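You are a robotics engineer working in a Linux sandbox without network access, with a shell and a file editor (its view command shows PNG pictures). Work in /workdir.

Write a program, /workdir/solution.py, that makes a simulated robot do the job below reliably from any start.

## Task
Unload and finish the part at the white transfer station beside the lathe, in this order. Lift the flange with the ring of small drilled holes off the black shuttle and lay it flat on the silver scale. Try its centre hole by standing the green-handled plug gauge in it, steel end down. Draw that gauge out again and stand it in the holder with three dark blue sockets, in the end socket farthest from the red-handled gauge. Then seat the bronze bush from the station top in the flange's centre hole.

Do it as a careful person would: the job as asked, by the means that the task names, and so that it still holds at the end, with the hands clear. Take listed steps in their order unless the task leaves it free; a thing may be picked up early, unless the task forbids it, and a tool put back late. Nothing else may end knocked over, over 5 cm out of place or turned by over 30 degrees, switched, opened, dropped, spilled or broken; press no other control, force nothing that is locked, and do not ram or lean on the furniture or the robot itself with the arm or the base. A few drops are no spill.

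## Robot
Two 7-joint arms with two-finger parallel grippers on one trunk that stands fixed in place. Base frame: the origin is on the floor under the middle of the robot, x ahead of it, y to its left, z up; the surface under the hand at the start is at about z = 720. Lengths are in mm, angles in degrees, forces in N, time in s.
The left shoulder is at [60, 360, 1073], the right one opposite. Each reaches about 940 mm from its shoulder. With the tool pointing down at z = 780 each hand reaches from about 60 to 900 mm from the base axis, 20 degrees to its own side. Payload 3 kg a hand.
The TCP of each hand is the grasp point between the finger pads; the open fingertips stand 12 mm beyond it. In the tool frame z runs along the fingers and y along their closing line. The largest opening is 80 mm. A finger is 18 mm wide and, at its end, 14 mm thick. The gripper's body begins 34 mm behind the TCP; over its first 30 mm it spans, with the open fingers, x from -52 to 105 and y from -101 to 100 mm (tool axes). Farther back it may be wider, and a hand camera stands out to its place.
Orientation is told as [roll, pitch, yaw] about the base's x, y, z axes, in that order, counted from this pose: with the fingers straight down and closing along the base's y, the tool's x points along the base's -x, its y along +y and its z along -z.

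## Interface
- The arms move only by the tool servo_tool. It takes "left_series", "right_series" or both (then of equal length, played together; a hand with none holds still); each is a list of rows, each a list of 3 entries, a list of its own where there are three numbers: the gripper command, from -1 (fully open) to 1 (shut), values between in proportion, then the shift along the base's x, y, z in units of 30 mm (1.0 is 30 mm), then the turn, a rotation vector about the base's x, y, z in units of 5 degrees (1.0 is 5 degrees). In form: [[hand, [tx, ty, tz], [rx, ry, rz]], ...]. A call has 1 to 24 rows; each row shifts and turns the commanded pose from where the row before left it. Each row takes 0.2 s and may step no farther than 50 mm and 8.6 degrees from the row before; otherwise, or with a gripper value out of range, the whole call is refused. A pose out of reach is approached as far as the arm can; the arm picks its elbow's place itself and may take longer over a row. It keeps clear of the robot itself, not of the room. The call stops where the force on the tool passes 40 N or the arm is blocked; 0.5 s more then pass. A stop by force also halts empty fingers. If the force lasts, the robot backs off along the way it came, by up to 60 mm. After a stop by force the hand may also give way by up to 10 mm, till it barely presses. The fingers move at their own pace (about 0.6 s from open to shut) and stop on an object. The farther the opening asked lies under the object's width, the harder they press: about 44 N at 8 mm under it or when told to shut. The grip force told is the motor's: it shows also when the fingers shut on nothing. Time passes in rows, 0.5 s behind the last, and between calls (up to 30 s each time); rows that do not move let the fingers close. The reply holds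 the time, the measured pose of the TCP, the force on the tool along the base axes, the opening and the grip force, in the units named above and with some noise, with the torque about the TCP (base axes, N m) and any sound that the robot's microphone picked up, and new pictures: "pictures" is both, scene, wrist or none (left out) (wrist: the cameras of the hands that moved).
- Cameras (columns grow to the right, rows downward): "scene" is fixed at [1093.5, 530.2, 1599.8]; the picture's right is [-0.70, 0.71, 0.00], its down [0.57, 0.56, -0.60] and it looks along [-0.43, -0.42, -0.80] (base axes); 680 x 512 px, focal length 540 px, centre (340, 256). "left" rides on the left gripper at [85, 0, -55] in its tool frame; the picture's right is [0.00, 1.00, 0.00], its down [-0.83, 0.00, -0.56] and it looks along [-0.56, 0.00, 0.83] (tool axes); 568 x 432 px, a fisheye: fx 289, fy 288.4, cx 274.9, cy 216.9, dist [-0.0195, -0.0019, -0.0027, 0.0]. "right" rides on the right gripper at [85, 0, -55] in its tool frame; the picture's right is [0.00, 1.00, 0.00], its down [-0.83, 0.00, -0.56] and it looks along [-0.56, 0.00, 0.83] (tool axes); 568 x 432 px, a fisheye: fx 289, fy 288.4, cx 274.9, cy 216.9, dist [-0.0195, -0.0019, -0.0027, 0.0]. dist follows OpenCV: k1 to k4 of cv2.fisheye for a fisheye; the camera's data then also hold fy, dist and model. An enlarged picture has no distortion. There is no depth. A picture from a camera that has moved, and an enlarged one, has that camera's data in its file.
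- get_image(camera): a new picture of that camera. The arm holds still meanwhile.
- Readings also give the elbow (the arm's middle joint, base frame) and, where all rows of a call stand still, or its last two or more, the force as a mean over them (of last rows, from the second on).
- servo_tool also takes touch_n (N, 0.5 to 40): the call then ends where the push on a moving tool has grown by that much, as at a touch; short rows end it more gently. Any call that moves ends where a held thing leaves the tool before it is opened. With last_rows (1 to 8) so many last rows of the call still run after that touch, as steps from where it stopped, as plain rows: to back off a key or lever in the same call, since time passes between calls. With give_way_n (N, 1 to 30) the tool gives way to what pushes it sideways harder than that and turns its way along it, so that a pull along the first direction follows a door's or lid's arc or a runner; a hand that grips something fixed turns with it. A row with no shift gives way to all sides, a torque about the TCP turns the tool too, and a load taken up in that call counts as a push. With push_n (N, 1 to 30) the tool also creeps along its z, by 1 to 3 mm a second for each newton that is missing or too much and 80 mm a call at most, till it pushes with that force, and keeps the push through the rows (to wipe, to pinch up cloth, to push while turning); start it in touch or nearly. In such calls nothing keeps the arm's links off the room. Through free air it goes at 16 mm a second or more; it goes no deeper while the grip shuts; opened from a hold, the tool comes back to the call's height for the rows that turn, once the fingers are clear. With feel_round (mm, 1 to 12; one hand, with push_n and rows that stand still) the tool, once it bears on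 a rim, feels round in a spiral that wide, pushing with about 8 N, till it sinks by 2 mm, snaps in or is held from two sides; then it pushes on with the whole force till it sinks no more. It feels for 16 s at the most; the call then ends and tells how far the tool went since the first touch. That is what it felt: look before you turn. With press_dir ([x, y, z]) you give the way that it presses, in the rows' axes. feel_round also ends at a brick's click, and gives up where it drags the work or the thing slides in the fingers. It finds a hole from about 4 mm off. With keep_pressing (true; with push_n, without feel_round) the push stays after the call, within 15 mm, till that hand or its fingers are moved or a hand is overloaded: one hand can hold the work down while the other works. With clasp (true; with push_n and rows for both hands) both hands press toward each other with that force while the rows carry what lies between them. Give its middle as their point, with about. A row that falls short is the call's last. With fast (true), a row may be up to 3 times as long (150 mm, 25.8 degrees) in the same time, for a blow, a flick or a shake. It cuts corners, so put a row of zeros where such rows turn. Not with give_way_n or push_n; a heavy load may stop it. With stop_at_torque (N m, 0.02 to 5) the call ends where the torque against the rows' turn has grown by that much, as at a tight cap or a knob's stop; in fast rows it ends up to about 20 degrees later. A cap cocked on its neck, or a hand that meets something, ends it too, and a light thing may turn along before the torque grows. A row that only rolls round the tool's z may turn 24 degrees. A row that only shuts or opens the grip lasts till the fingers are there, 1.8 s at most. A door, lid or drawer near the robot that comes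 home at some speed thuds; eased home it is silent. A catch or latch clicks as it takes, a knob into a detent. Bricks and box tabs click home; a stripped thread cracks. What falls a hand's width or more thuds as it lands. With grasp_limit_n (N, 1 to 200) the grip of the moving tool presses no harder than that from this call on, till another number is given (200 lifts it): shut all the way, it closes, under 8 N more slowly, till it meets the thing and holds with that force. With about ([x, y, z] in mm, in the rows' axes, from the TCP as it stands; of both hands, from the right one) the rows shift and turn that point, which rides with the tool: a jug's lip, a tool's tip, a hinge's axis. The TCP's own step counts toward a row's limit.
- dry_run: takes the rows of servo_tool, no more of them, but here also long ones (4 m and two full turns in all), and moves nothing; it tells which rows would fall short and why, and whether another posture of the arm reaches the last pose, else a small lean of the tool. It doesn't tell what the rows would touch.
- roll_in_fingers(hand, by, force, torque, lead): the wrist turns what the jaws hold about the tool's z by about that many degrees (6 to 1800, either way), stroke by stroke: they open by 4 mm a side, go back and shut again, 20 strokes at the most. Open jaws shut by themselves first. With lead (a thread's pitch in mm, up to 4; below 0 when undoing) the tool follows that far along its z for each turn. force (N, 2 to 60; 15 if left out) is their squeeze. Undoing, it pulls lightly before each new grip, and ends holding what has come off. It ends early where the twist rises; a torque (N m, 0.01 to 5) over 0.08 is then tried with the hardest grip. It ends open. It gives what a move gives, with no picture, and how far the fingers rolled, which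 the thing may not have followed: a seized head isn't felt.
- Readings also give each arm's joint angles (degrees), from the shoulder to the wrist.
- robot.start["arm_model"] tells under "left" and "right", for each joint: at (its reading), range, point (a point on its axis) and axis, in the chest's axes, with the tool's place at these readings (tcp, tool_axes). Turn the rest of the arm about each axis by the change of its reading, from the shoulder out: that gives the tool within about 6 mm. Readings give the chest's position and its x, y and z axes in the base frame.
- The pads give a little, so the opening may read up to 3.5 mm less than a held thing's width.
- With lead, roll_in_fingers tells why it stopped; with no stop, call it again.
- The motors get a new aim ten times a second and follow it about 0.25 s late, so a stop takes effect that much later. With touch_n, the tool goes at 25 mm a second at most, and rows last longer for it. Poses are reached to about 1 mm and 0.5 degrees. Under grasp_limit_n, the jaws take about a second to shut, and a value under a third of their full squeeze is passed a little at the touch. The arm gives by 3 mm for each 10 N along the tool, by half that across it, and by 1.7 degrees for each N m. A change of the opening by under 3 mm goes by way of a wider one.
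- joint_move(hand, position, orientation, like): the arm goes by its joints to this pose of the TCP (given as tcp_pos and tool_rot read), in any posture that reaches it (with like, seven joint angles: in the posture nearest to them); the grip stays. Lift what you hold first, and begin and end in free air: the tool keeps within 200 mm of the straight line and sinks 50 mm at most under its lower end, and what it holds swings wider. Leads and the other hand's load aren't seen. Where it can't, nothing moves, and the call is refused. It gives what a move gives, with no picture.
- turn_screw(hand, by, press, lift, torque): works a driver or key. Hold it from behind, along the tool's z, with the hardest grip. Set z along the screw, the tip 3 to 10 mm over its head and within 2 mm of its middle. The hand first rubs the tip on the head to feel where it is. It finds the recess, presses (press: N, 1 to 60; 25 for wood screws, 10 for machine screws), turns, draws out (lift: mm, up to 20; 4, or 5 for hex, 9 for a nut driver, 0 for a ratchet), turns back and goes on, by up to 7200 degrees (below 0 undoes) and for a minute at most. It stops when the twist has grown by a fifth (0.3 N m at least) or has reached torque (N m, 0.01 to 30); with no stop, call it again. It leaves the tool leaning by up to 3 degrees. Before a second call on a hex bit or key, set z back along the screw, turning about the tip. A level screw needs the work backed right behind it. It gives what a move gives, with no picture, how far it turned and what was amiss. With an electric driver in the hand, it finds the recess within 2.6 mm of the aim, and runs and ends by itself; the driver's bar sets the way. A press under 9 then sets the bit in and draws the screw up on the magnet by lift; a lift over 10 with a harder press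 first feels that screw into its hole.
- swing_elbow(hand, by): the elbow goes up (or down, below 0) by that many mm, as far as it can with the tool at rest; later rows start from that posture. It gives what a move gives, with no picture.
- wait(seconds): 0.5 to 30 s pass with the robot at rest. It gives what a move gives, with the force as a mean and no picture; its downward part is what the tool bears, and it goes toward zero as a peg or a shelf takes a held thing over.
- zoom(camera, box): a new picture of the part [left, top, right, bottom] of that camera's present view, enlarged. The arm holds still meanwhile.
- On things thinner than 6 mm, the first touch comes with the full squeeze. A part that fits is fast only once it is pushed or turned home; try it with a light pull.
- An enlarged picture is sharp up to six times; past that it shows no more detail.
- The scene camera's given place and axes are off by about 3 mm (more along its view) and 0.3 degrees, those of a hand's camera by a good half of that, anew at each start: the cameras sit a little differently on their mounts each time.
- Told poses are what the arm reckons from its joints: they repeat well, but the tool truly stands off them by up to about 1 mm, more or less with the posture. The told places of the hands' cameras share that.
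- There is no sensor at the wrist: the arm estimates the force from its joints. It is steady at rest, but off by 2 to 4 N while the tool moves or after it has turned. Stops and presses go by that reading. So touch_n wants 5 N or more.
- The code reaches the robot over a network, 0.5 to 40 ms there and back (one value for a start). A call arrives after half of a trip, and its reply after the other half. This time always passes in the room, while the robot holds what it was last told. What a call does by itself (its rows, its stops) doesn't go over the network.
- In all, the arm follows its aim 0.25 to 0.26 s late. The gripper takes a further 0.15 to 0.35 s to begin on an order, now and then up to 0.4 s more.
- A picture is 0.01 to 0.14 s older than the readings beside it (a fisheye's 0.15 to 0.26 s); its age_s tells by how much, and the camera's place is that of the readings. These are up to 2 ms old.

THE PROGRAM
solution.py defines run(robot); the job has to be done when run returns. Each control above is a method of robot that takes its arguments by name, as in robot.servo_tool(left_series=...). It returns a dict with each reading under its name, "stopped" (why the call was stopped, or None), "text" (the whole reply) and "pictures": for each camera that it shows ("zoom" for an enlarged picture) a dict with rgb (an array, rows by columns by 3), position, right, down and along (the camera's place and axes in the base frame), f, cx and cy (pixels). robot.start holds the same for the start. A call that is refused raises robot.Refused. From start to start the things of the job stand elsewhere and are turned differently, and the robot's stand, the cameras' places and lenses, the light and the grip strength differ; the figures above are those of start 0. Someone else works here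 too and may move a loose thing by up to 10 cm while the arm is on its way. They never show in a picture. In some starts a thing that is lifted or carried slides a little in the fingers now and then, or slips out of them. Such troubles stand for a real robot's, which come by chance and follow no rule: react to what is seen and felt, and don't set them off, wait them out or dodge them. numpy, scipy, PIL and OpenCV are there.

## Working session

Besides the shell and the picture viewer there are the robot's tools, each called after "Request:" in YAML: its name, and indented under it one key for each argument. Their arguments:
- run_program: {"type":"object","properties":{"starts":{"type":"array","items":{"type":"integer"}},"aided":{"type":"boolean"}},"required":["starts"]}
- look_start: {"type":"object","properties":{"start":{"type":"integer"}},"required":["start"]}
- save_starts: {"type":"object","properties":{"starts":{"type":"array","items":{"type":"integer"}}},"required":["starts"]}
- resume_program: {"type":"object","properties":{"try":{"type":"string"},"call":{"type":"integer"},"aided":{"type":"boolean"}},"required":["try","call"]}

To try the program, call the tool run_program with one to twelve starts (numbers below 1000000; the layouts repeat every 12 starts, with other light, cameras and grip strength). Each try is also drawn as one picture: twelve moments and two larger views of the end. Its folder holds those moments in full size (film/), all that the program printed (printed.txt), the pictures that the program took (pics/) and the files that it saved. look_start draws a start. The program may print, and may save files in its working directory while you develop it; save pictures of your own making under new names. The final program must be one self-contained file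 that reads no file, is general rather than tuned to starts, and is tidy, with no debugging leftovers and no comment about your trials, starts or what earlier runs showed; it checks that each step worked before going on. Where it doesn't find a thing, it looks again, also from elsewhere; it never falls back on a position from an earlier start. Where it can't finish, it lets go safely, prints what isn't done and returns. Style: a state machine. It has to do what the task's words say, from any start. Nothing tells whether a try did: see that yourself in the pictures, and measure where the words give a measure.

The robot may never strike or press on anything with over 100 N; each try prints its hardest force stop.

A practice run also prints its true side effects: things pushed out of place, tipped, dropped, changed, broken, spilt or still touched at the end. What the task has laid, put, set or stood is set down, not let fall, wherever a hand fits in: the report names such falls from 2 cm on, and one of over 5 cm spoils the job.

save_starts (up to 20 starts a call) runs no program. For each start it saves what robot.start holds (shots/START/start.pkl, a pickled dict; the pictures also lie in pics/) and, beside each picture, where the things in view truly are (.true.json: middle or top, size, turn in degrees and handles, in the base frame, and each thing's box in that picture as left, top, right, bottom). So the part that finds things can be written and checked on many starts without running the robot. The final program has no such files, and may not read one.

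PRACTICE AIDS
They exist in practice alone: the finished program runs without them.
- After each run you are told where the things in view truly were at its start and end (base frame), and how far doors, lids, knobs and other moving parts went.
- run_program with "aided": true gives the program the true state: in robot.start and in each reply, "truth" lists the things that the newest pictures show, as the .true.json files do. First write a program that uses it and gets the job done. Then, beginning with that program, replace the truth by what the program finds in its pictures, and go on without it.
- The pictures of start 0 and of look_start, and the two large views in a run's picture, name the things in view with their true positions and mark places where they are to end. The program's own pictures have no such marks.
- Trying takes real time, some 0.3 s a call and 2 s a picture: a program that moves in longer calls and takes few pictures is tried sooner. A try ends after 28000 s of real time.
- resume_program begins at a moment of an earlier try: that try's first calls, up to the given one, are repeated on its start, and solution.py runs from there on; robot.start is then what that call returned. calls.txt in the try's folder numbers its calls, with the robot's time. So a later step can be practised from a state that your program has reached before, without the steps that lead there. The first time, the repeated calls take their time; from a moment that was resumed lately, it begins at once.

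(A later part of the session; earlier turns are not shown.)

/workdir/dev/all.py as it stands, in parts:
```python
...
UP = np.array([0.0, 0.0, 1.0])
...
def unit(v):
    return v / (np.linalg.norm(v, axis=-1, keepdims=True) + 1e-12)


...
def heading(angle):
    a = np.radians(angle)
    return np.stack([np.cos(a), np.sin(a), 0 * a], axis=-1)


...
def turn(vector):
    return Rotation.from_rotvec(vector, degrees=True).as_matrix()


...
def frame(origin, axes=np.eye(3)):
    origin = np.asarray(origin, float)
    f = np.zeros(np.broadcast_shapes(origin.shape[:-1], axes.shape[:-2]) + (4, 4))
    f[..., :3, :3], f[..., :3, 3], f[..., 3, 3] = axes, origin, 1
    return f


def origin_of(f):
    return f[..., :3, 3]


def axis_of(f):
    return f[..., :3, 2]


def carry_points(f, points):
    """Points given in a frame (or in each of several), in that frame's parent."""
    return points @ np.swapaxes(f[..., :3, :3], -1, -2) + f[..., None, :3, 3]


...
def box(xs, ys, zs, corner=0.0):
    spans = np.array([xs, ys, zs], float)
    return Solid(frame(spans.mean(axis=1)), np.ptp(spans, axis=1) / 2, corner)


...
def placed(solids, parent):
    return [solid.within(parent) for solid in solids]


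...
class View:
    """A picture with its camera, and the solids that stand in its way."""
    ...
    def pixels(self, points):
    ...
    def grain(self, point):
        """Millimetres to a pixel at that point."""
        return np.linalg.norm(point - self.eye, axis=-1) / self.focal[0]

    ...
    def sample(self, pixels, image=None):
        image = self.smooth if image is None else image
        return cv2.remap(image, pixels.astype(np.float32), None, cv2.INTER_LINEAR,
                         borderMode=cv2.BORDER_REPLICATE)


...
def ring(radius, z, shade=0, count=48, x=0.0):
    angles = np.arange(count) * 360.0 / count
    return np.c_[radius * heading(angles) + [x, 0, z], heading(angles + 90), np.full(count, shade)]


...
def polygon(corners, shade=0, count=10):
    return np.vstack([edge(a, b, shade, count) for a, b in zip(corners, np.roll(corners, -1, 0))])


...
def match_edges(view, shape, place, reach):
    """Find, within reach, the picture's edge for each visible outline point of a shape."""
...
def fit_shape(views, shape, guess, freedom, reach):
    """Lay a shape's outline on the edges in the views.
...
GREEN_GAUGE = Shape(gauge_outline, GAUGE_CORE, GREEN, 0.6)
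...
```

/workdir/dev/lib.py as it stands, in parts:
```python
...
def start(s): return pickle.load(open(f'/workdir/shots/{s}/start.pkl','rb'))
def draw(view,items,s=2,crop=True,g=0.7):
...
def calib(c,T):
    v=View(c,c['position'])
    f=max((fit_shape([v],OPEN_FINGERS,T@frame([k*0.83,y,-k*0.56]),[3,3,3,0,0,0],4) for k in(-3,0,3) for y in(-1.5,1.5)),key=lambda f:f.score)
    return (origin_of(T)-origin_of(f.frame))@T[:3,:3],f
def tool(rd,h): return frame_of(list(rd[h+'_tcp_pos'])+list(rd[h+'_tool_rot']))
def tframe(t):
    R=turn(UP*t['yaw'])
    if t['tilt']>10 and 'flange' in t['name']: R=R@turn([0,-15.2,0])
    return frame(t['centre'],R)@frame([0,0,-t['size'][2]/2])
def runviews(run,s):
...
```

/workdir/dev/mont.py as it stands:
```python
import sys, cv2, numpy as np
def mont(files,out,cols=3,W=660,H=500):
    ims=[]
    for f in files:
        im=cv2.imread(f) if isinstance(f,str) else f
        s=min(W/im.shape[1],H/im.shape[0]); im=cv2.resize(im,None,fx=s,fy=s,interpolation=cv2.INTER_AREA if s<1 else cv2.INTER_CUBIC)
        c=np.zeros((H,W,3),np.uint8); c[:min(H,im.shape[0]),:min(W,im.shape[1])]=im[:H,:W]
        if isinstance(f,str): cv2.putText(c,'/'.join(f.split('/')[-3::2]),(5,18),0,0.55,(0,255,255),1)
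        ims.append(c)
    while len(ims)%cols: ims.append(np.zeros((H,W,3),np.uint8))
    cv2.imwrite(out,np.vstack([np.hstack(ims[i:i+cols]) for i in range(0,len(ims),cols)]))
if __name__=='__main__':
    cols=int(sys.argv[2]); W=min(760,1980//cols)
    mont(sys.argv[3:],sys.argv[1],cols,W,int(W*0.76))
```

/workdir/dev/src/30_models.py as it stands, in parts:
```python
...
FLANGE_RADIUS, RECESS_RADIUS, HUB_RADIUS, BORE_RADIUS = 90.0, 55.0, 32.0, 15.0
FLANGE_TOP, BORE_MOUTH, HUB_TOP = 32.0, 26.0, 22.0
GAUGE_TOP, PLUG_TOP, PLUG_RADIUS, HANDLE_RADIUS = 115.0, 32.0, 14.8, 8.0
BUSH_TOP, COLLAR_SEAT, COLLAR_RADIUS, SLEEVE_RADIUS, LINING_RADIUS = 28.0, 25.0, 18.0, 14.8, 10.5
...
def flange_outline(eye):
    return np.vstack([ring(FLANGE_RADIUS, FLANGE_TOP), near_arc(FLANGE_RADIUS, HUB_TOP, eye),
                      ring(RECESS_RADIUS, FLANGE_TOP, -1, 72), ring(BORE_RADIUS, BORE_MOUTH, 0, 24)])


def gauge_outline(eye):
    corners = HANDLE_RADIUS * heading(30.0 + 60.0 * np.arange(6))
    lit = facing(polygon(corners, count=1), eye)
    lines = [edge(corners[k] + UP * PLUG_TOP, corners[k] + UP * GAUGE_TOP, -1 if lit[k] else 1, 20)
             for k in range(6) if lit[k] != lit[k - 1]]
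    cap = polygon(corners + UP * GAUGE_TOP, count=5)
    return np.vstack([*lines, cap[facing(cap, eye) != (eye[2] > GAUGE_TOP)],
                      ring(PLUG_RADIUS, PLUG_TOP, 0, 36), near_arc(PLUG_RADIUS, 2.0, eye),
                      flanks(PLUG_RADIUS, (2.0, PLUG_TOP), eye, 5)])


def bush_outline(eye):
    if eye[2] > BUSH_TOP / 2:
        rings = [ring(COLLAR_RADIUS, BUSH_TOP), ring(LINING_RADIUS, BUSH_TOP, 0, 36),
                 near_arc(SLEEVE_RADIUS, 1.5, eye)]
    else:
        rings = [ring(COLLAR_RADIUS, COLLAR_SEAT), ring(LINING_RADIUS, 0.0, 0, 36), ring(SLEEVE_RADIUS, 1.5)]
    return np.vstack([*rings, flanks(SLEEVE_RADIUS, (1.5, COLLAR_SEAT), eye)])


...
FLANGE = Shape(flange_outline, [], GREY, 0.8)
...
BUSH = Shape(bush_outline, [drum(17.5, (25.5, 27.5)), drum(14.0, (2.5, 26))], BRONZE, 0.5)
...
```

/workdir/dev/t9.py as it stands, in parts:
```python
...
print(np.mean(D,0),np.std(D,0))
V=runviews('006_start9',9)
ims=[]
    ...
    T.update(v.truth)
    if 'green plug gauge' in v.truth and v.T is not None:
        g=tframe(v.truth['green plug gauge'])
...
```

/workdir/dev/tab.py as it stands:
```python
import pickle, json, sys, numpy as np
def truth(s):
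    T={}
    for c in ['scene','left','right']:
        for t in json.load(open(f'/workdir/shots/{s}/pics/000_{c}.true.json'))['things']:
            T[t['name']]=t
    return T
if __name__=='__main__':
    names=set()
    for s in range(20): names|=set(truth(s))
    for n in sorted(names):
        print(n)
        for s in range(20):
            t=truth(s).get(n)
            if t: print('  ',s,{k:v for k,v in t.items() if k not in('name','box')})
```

View /workdir/dev/a.png

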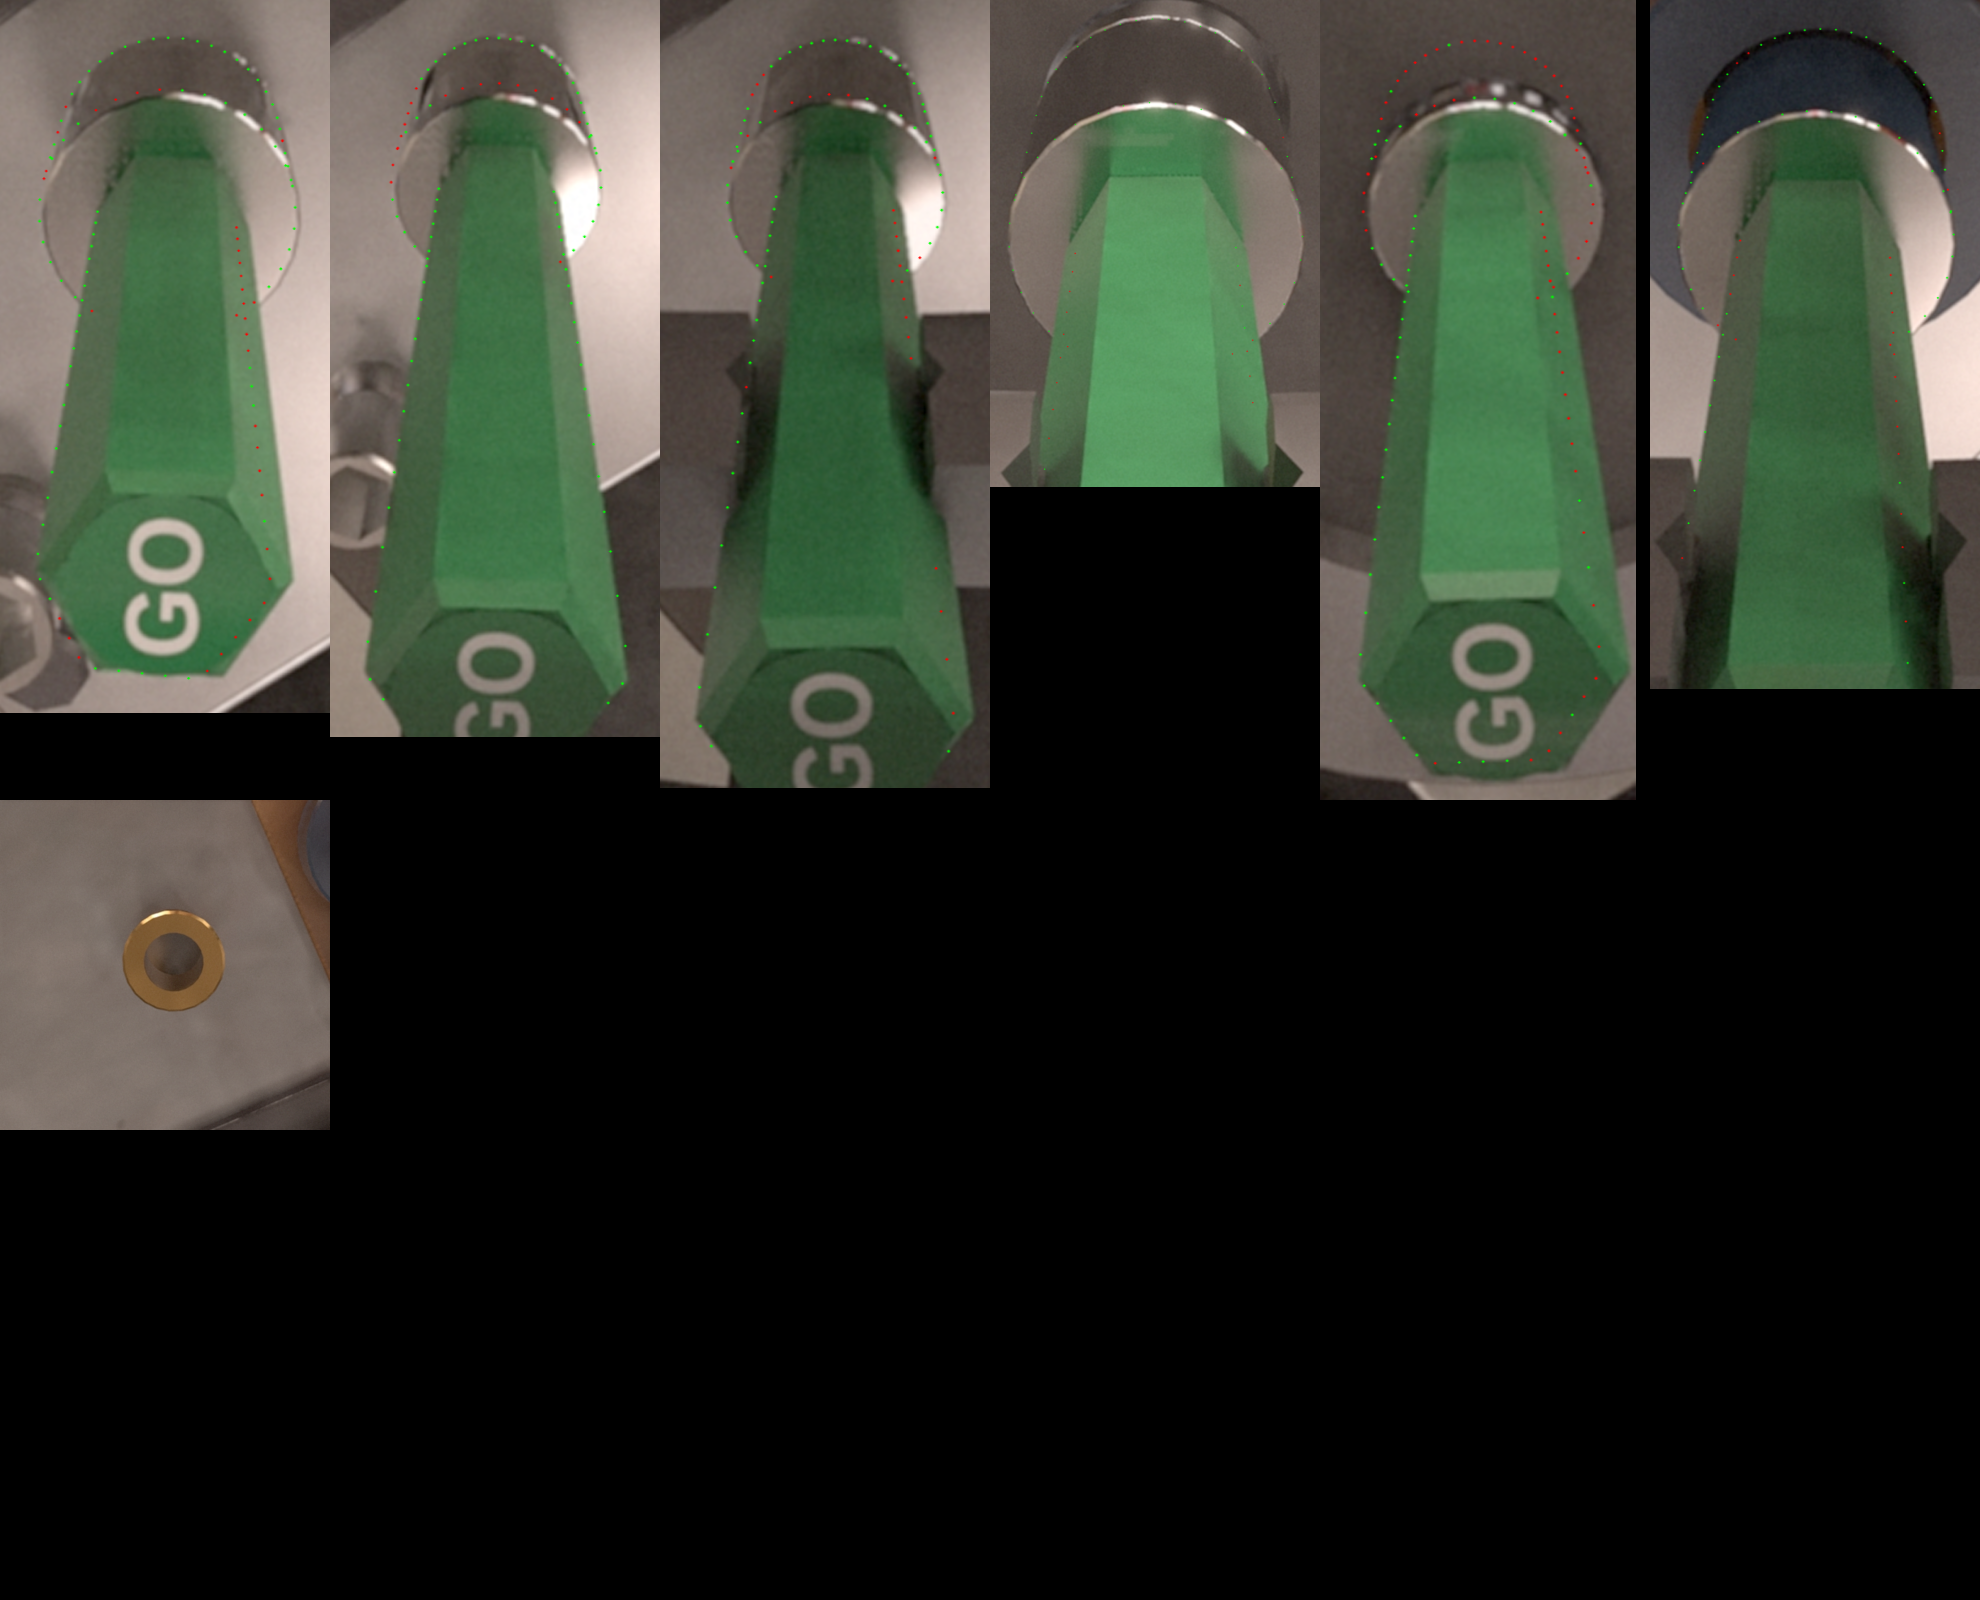

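```bash
cd /workdir/dev; cat > t10.py <<'E'
from lib import *
from scipy.optimize import least_squares
V=runviews('006_start9',9)
# vertical-plane ortho views through the gauge axis, facing the camera
def side(v,p,z0,z1,w=22,k=7):
    d=unit((v.eye-p)*[1,1,0]); r=np.cross(UP,d)
    X,Z=np.meshgrid(np.arange(-w,w,1/k),np.arange(z1,z0,-1/k)); P=p+X[...,None]*r+Z[...,None]*UP
    im=v.sample(v.pixels(P),v.rgb)[:,:,::-1]; im=np.ascontiguousarray((255*(im/255.)**0.6).astype(np.uint8))
    for z in range(z0,z1,10):
        for x in range(-20,21,10): cv2.drawMarker(im,(int((x+w)*k),int((z1-z)*k)),(0,255,255),0,5)
        cv2.putText(im,str(z),(0,int((z1-z)*k)+4),0,0.4,(0,255,255))
    return im
def lines(v,f,s,dims):
    HR,HT,PT,PR,CH,FR=dims
    im=cv2.resize(v.rgb[:,:,::-1].astype(np.uint8),None,fx=s,fy=s,interpolation=cv2.INTER_CUBIC); im=(255*(im/255.)**0.7).astype(np.uint8)
    c=heading(30.+60*np.arange(6))
    O=np.vstack([polygon(c*HR+UP*HT,count=8),polygon(c*8+UP*115,count=8),polygon(c*HR+UP*PT,count=8),ring(PR,PT,0,60),ring(PR,CH,0,60),ring(FR,0,0,30)])
    px=v.pixels(carry_points(f,O[:,:3]))
    for p in px: cv2.circle(im,tuple(int(x) for x in ((p+0.5)*s-0.5)*8),8,(0,0,255),-1,cv2.LINE_AA,3)
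    lo=np.maximum(px.min(0)-8,0)*s; hi=(px.max(0)+8)*s
    return im[int(lo[1]):int(hi[1]),int(lo[0]):int(hi[0])]
import lib
ims=[]
dims=[float(x) for x in sys.argv[1:]]
lib.HANDLE_RADIUS,lib.GAUGE_TOP,lib.PLUG_TOP,lib.PLUG_RADIUS=dims[:4]
for i in (5,7,12,13,21):
    v=V[i]; g=tframe(v.truth['green plug gauge'])
    f=fit_shape([v],GREEN_GAUGE,g,[3,3,0,0,0,10] if i<10 else [3,3,.5,1,1,10],4 if i!=13 else 8)
    print(i,origin_of(f.frame)-origin_of(g),axis_of(f.frame)*57.3,round(f.score,2),f.count)
    ims.append(lines(v,f.frame,4 if i not in(12,21) else 2,dims))
mont(ims,'a.png',5,396,1000)
E
python3 t10.py 9 113 30 14.75 3 12
```

```text
5 [-1.27 -0.56  0.  ] [ 0.   0.  57.3] 0.87 115
7 [-1.72 -1.22  0.  ] [ 0.   0.  57.3] 0.76 103
12 [-2.02 -1.14  0.07] [-0.14  0.34 57.3 ] 0.69 77
13 [ 2.64 -5.79  0.  ] [-0.32 -0.15 57.3 ] 0.58 120
21 [-0.54 -0.24  0.01] [-0.37 -0.04 57.3 ] 0.67 90
```

View /workdir/dev/a.png

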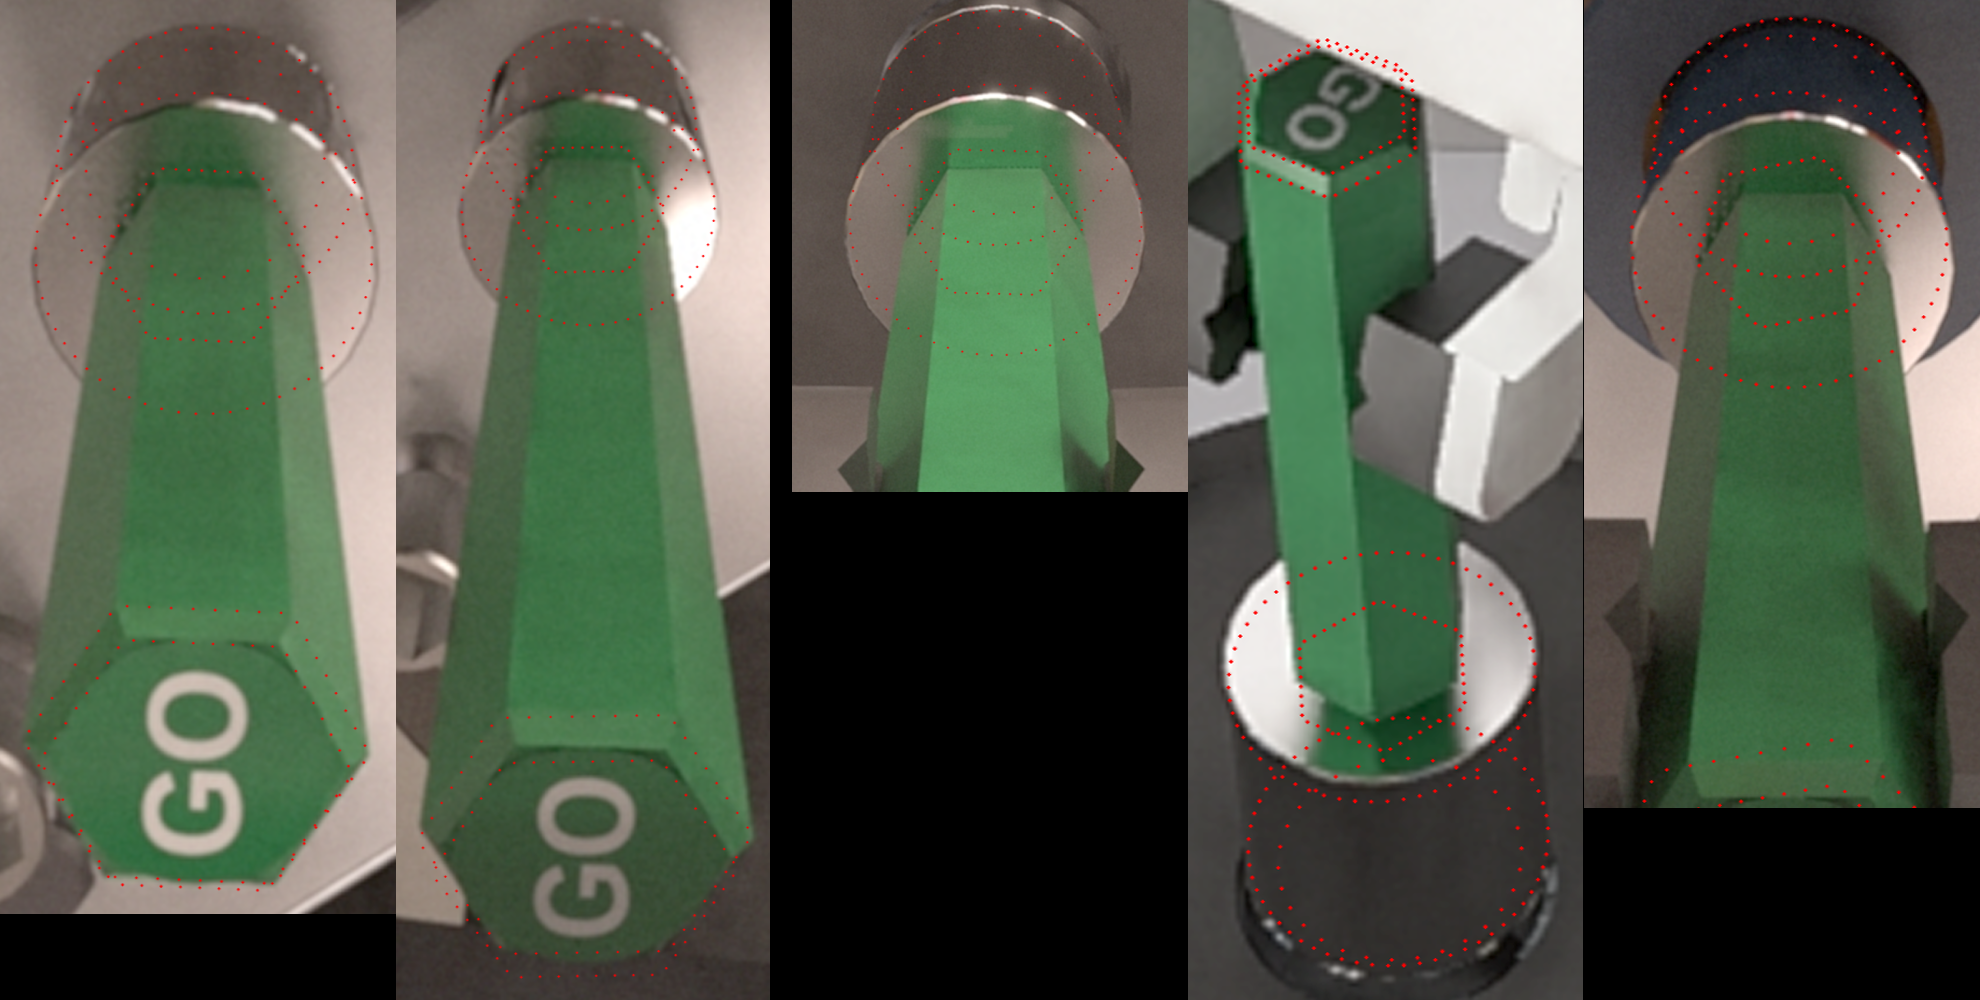

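```bash
cd /workdir/dev; python3 - <<'E'
import re
p='src/30_models.py'; s=open(p).read()
s=s.replace("GAUGE_TOP, PLUG_TOP, PLUG_RADIUS, HANDLE_RADIUS = 115.0, 32.0, 14.8, 8.0","GAUGE_TOP, HANDLE_TOP, HANDLE_RADIUS = 115.0, 113.0, 9.0\nPLUG_TOP, PLUG_LEAD, PLUG_RADIUS = 33.0, 2.0, 14.8\nSLEEVE_LEAD, COLLAR_EDGE, FLANGE_EDGE = 1.5, 27.5, 31.5")
s=s.replace("corners[k] + UP * GAUGE_TOP","corners[k] + UP * HANDLE_TOP").replace("polygon(corners + UP * GAUGE_TOP","polygon(corners + UP * HANDLE_TOP").replace("PLUG_RADIUS, 2.0, eye","PLUG_RADIUS, PLUG_LEAD, eye").replace("(2.0, PLUG_TOP)","(PLUG_LEAD, PLUG_TOP)")
s=s.replace("SLEEVE_RADIUS, 1.5","SLEEVE_RADIUS, SLEEVE_LEAD").replace("(1.5, COLLAR_SEAT)","(SLEEVE_LEAD, COLLAR_SEAT)").replace("ring(COLLAR_RADIUS, BUSH_TOP)","ring(COLLAR_RADIUS, COLLAR_EDGE)").replace("ring(FLANGE_RADIUS, FLANGE_TOP)","ring(FLANGE_RADIUS, FLANGE_EDGE)")
open(p,'w').write(s)
E
cat > t11.py <<'E'
from lib import *
import lib
V=runviews('006_start9',9); W=runviews('007_start9',9)
def soft(v,shape,f,tol):
    m=match_edges(v,shape,f,0.8)
    return np.mean(m.weights*np.exp(-(m.misses*v.grain(carry_points(f,m.points))/tol)**2))
def optimise(cases,shape,params,tol=0.3):
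    G=[fit_shape([v],shape,g,fr,5).frame for v,g,fr in cases]
    def ev():
        F=[fit_shape([v],shape,g,fr,2).frame for (v,_,fr),g in zip(cases,G)]
        return np.mean([soft(c[0],shape,f,tol) for c,f in zip(cases,F)]),F
    best,G=ev()
    for it in range(4):
        for p,st in params.items():
            for d in (st,-st) if it<2 else (st/2,-st/2):
                while True:
                    setattr(lib,p,getattr(lib,p)+d); sc,F=ev()
                    if sc>best: best,G=sc,F
                    else: setattr(lib,p,getattr(lib,p)-d); break
        print(round(best,3),{p:round(getattr(lib,p),2) for p in params})
    for (v,g,fr),f in zip(cases,G): print(v.cam,origin_of(f)-origin_of(g),(axis_of(f)-axis_of(g))*57.3,round(soft(v,shape,f,tol),2))
    return [draw(c[0],[(shape,f)],2) for c,f in zip(cases,G)]
ims=optimise([(V[i],tframe(V[i].truth['green plug gauge']),[3,3,0,0,0,10] if i<8 else [3,3,.1,1,1,10]) for i in(5,7,9,12,13)],GREEN_GAUGE,dict(PLUG_TOP=1,PLUG_LEAD=1,PLUG_RADIUS=.15,HANDLE_RADIUS=.1,HANDLE_TOP=.5))
B=frame([603,-47,720])
ims+=optimise([(v,B,[3,3,0,0,0,0]) for v in [V[25]]+[w for w in W if w.cam=='zoom' and w.T is not None]],BUSH,dict(COLLAR_RADIUS=.15,LINING_RADIUS=.1,SLEEVE_LEAD=1,COLLAR_EDGE=.5))
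A=runviews('004_start0',0)+runviews('005_start9',9)+runviews('002_start8',8)+runviews('003_start9',9)
for i,v in enumerate(A+V):
    if 'drilled flange' in v.truth and v.T is not None:
        g=tframe(v.truth['drilled flange']); f=fit_shape([v],FLANGE,g,[3,3,3,3,3,0],4)
        c=np.array([[0,0,16.]])
        if f.count>80: print(i,v.cam,(carry_points(f.frame,c)-carry_points(g,c))[0],(axis_of(f.frame)-axis_of(g))*57.3,round(f.score,2),f.count,round(np.linalg.norm(v.eye-origin_of(g))))
        if f.count>120 and i%3==0: ims.append(draw(v,[(FLANGE,f.frame)],2))
mont(ims[:12],'a.png',4,495,560)
E
time python3 t11.py
```

```text
0.564 {'PLUG_TOP': 33.0, 'PLUG_LEAD': 0.0, 'PLUG_RADIUS': 14.8, 'HANDLE_RADIUS': 8.9, 'HANDLE_TOP': 112.5}
0.656 {'PLUG_TOP': 33.0, 'PLUG_LEAD': -2.0, 'PLUG_RADIUS': 14.65, 'HANDLE_RADIUS': 8.9, 'HANDLE_TOP': 112.5}
0.692 {'PLUG_TOP': 33.0, 'PLUG_LEAD': -2.0, 'PLUG_RADIUS': 14.72, 'HANDLE_RADIUS': 8.95, 'HANDLE_TOP': 112.5}
0.695 {'PLUG_TOP': 33.0, 'PLUG_LEAD': -1.0, 'PLUG_RADIUS': 14.72, 'HANDLE_RADIUS': 8.95, 'HANDLE_TOP': 112.5}
zoom [-1.67 -0.65  0.  ] [ 0.  0. -0.] 0.75
zoom [-1.8  -1.24  0.  ] [ 0.  0. -0.] 0.68
zoom [-1.85 -1.02 -0.2 ] [-0.03  0.11 -0.  ] 0.64
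zoom [-2.73 -0.74  0.15] [ 1.17 -0.25 -0.01] 0.82
zoom [ 1.95 -6.13  0.05] [ 0.53  0.21 -0.  ] 0.58
0.631 {'COLLAR_RADIUS': 17.85, 'LINING_RADIUS': 10.3, 'SLEEVE_LEAD': 0.5, 'COLLAR_EDGE': 27.0}
0.633 {'COLLAR_RADIUS': 18.0, 'LINING_RADIUS': 10.3, 'SLEEVE_LEAD': 0.5, 'COLLAR_EDGE': 27.0}
0.656 {'COLLAR_RADIUS': 17.93, 'LINING_RADIUS': 10.35, 'SLEEVE_LEAD': 0.0, 'COLLAR_EDGE': 27.0}
0.656 {'COLLAR_RADIUS': 17.93, 'LINING_RADIUS': 10.35, 'SLEEVE_LEAD': 0.0, 'COLLAR_EDGE': 27.0}
zoom [-3.63 -0.77  0.  ] [0. 0. 0.] 0.9
zoom [1.36 1.81 0.  ] [0. 0. 0.] 0.15
zoom [-1.18 -2.55  0.  ] [0. 0. 0.] 0.92
0 left [ 0.9  -1.49  0.27] [-0.17  0.06 -0.04] 0.81 127 570
4 right [0.4  1.06 0.15] [ 0.63 -0.12  0.14] 0.83 165 509
6 left [ 0.69 -0.41  0.47] [-0.22 -0.36  0.03] 0.81 116 140
7 left [-0.25 -0.07  0.04] [ 0.23 -0.36  0.11] 0.81 101 128
8 left [-0.72 -0.58  0.46] [ 0.26 -0.31  0.11] 0.81 100 129
10 left [0.27 0.48 0.68] [ 0.07 -0.92  0.18] 0.76 108 130
11 left [-0.44 -0.33  0.21] [ 0.11 -0.44  0.1 ] 0.78 81 120
19 left [-0.39 -0.9   0.09] [-0.07 -0.42 -0.  ] 0.8 81 121
20 left [-0.74 -0.36  0.29] [-0.72  0.26 -0.01] 0.77 83 121
21 left [-0.97 -0.48  0.5 ] [-0.04 -0.02 -0.  ] 0.84 123 138
22 left [-0.42  0.44 -0.04] [-0.93 -1.1  -0.02] 0.84 148 283
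29 right [ 0.37 -0.46 -0.51] [ 0.   -0.01  0.  ] 0.73 164 348
30 zoom [ 0.29  1.48 -0.61] [-0.38 -0.49  0.13] 0.8 164 348
32 left [-0.72  0.19  0.31] [ 0.09 -0.2   0.05] 0.71 163 321
33 zoom [-0.6   0.25  0.65] [-0.09 -0.28  0.08] 0.77 163 321
34 left [-0.26 -0.86  0.62] [-0.62 -0.26  0.07] 0.76 157 256
35 zoom [-0.17 -0.57 -0.54] [-0.28 -0.43  0.12] 0.62 157 256
37 left [-0.44 -0.24  0.62] [ 0.24 -0.26  0.09] 0.76 125 153
39 left [-0.3  -0.49  0.72] [ 0.48 -0.39  0.16] 0.78 114 142
45 left [ 0.62  1.05 -0.76] [1.04 0.26 0.15] 0.32 139 183
46 left [ 0.55  0.42 -1.56] [-1.14 -0.72 -0.1 ] 0.79 121 143
47 left [-0.51  1.1  -0.6 ] [ 0.43  1.32 -0.02] 0.75 94 127
48 left [-0.85  0.63  0.65] [-1.76  1.14 -0.04] 0.77 149 310
57 left [-1.62 -0.91 -0.85] [ 1.6  -1.25 -0.04] 0.71 118 208
60 left [-1.42 -0.52  0.88] [-0.63 -0.88 -0.01] 0.61 118 192
61 left [-1.03 -0.9   1.04] [-1.3  -0.4  -0.02] 0.64 129 194
62 zoom [-1.01 -1.04  1.18] [-1.4  -0.21 -0.02] 0.64 117 194
64 left [-1.74 -0.42  0.61] [ 1.35 -1.38 -0.03] 0.7 119 211
70 left [-1.2  -3.19 -2.39] [-0.08  0.22 -0.  ] 0.7 152 418
real	0m12.513s
user	0m11.651s
sys	0m1.047s
```

View /workdir/dev/a.png

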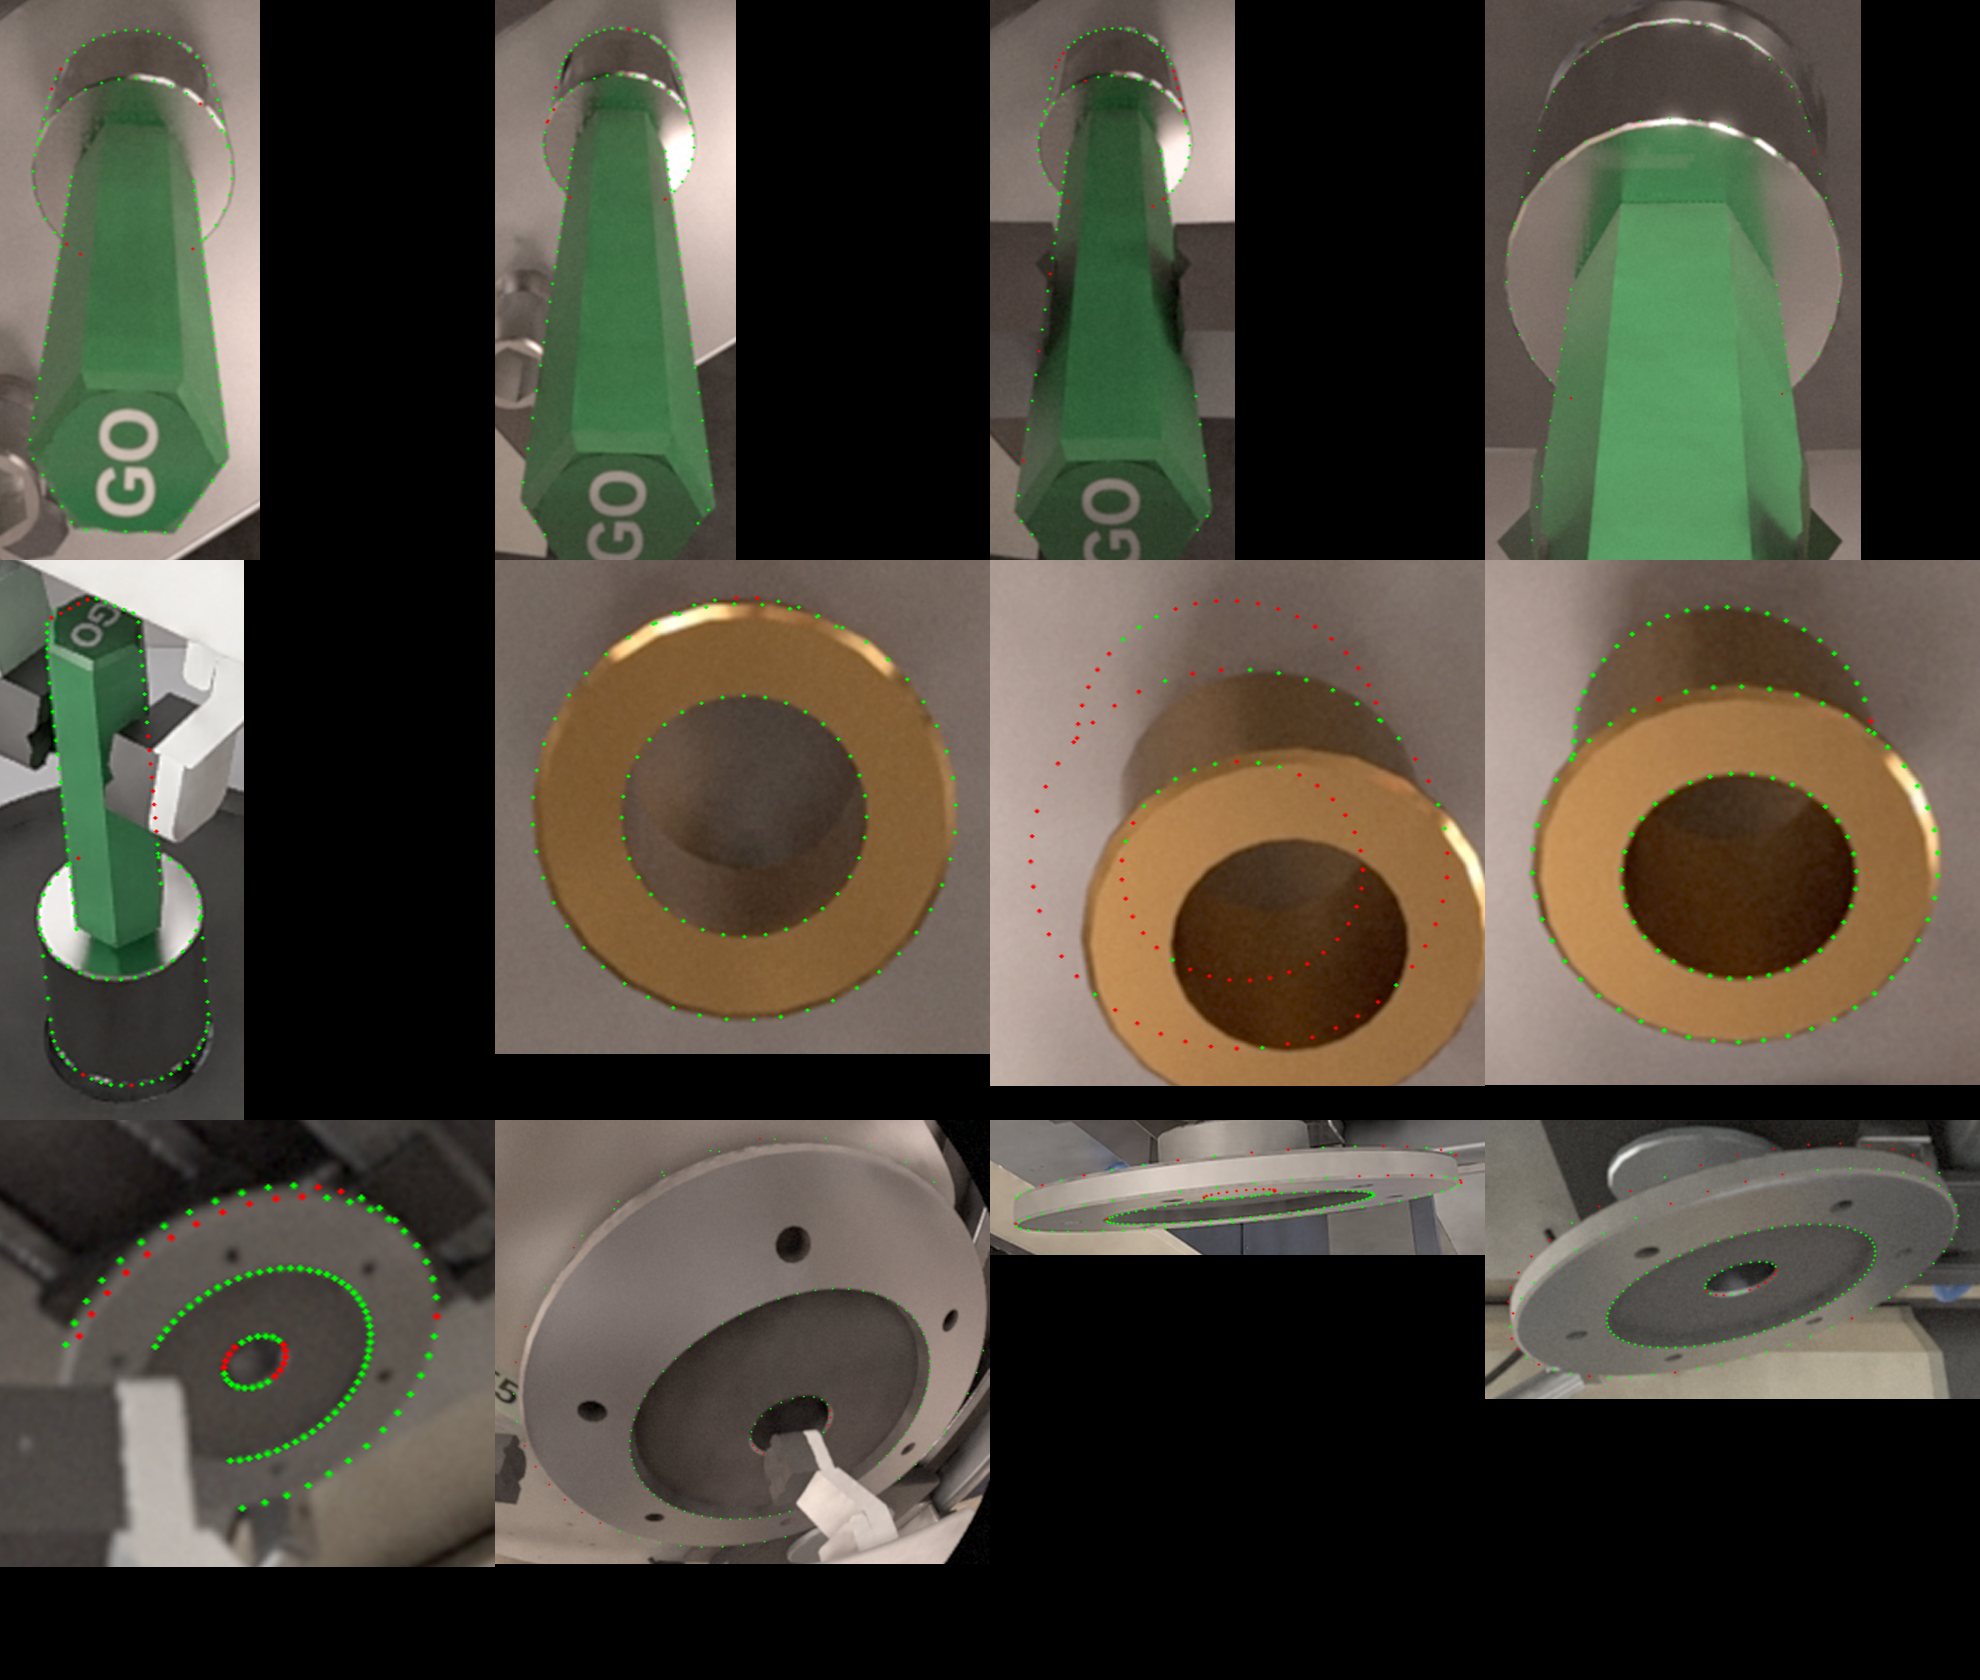

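```bash
cd /workdir/dev; cat >> lib.py <<'E'
def sframe(s):
    f=truth(s)['drilled flange']; R=turn(UP*(f['yaw']+90)); o=np.array(f['centre'])+R@[0,0.7,0]; o[2]=720
    return frame(o,R)
def startviews(s,cams=('scene','left','right')):
    d=start(s); out=[]
    for h in cams:
        c=d['pictures'][h]
        if h=='scene': v=View(c,c['position'])
        else:
            T=tool(d,h); w=40
            v=View(c,c['position']+T[:3,:3]@calib(c,T)[0],placed([box((-32,32),(-110,110),(-100,-34))]+[b for s_ in(-1,1) for b in (box((-10,10),sorted((s_*(w+0.5),s_*(w+16))),(-8,12)),box((-11,11),sorted((s_*(w+7),s_*(w+30))),(-35,-6)))],T))
        v.cam=h; out.append(v)
    return out
E
cat > t12.py <<'E'
from lib import *
C=[(v,sframe(s)) for s in range(20) for v in startviews(s,('left','right'))]
for r,s in(('006_start9',9),('004_start0',0),('005_start9',9),('002_start8',8),('003_start9',9)):
    C+=[(v,sframe(s)) for v in runviews(r,s) if v.cam in('left','right')]
for v,_ in C:
    L=np.log(v.smooth+10); g=np.sqrt(cv2.Sobel(L,-1,1,0)**2+cv2.Sobel(L,-1,0,1)**2).max(-1); v.g=(g/(g+0.4)).astype(np.float32); v.rgb=None
def plane(ax,val,a0,a1,b0,b1,k,st=20):
    A,B=np.meshgrid(np.arange(a0,a1,1/k),np.arange(b1,b0,-1/k)); Z=A*0+val
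    P=np.stack({'z':[A,B,Z],'y':[A,Z,B],'x':[Z,A,B]}[ax],-1)
    acc=np.zeros(A.shape); n=np.zeros(A.shape)+1e-3
    for v,S in C:
        Q=P@S[:3,:3].T+S[:3,3]; px=v.pixels(Q); ok=(px[...,0]>10)&(px[...,0]<540)&(px[...,1]>2)&(px[...,1]<290)&(np.linalg.norm(px-v.centre,axis=-1)<285)
        acc+=ok*v.sample(px,v.g); n+=ok
    im=acc/n; im=cv2.cvtColor((255*np.clip((im-0.1)/(np.percentile(im,99.8)-0.1),0,1)**1.5).astype(np.uint8),cv2.COLOR_GRAY2BGR)
    for x in range(a0,a1,st):
        for y in range(b0,b1+1,st): cv2.drawMarker(im,(int((x-a0)*k),int((b1-y)*k)),(0,255,255),0,3)
        if (x//st)%2==0: cv2.putText(im,str(x),(int((x-a0)*k)-15,im.shape[0]-5),0,0.4,(0,255,255))
    for y in range(b0,b1,st): cv2.putText(im,str(y),(0,int((b1-y)*k)+4),0,0.4,(0,255,255))
    cv2.putText(im,'%s=%g'%(ax,val),(50,20),0,0.6,(0,0,255),2)
    return im
ims=[plane('z',0,-600,280,-440,240,0.75,40),plane('z',6,-460,-160,-120,180,2.2),plane('z',24,-460,-160,-120,180,2.2),plane('y',-247,-540,-280,-20,240,2.5),plane('z',192,-540,-280,-400,-140,2.5),plane('x',-385,-340,-180,100,260,4)]
mont(ims,'a.png',3,660,660)
E
time python3 t12.py
```

```text
real	0m30.327s
user	0m30.231s
sys	0m0.896s
```

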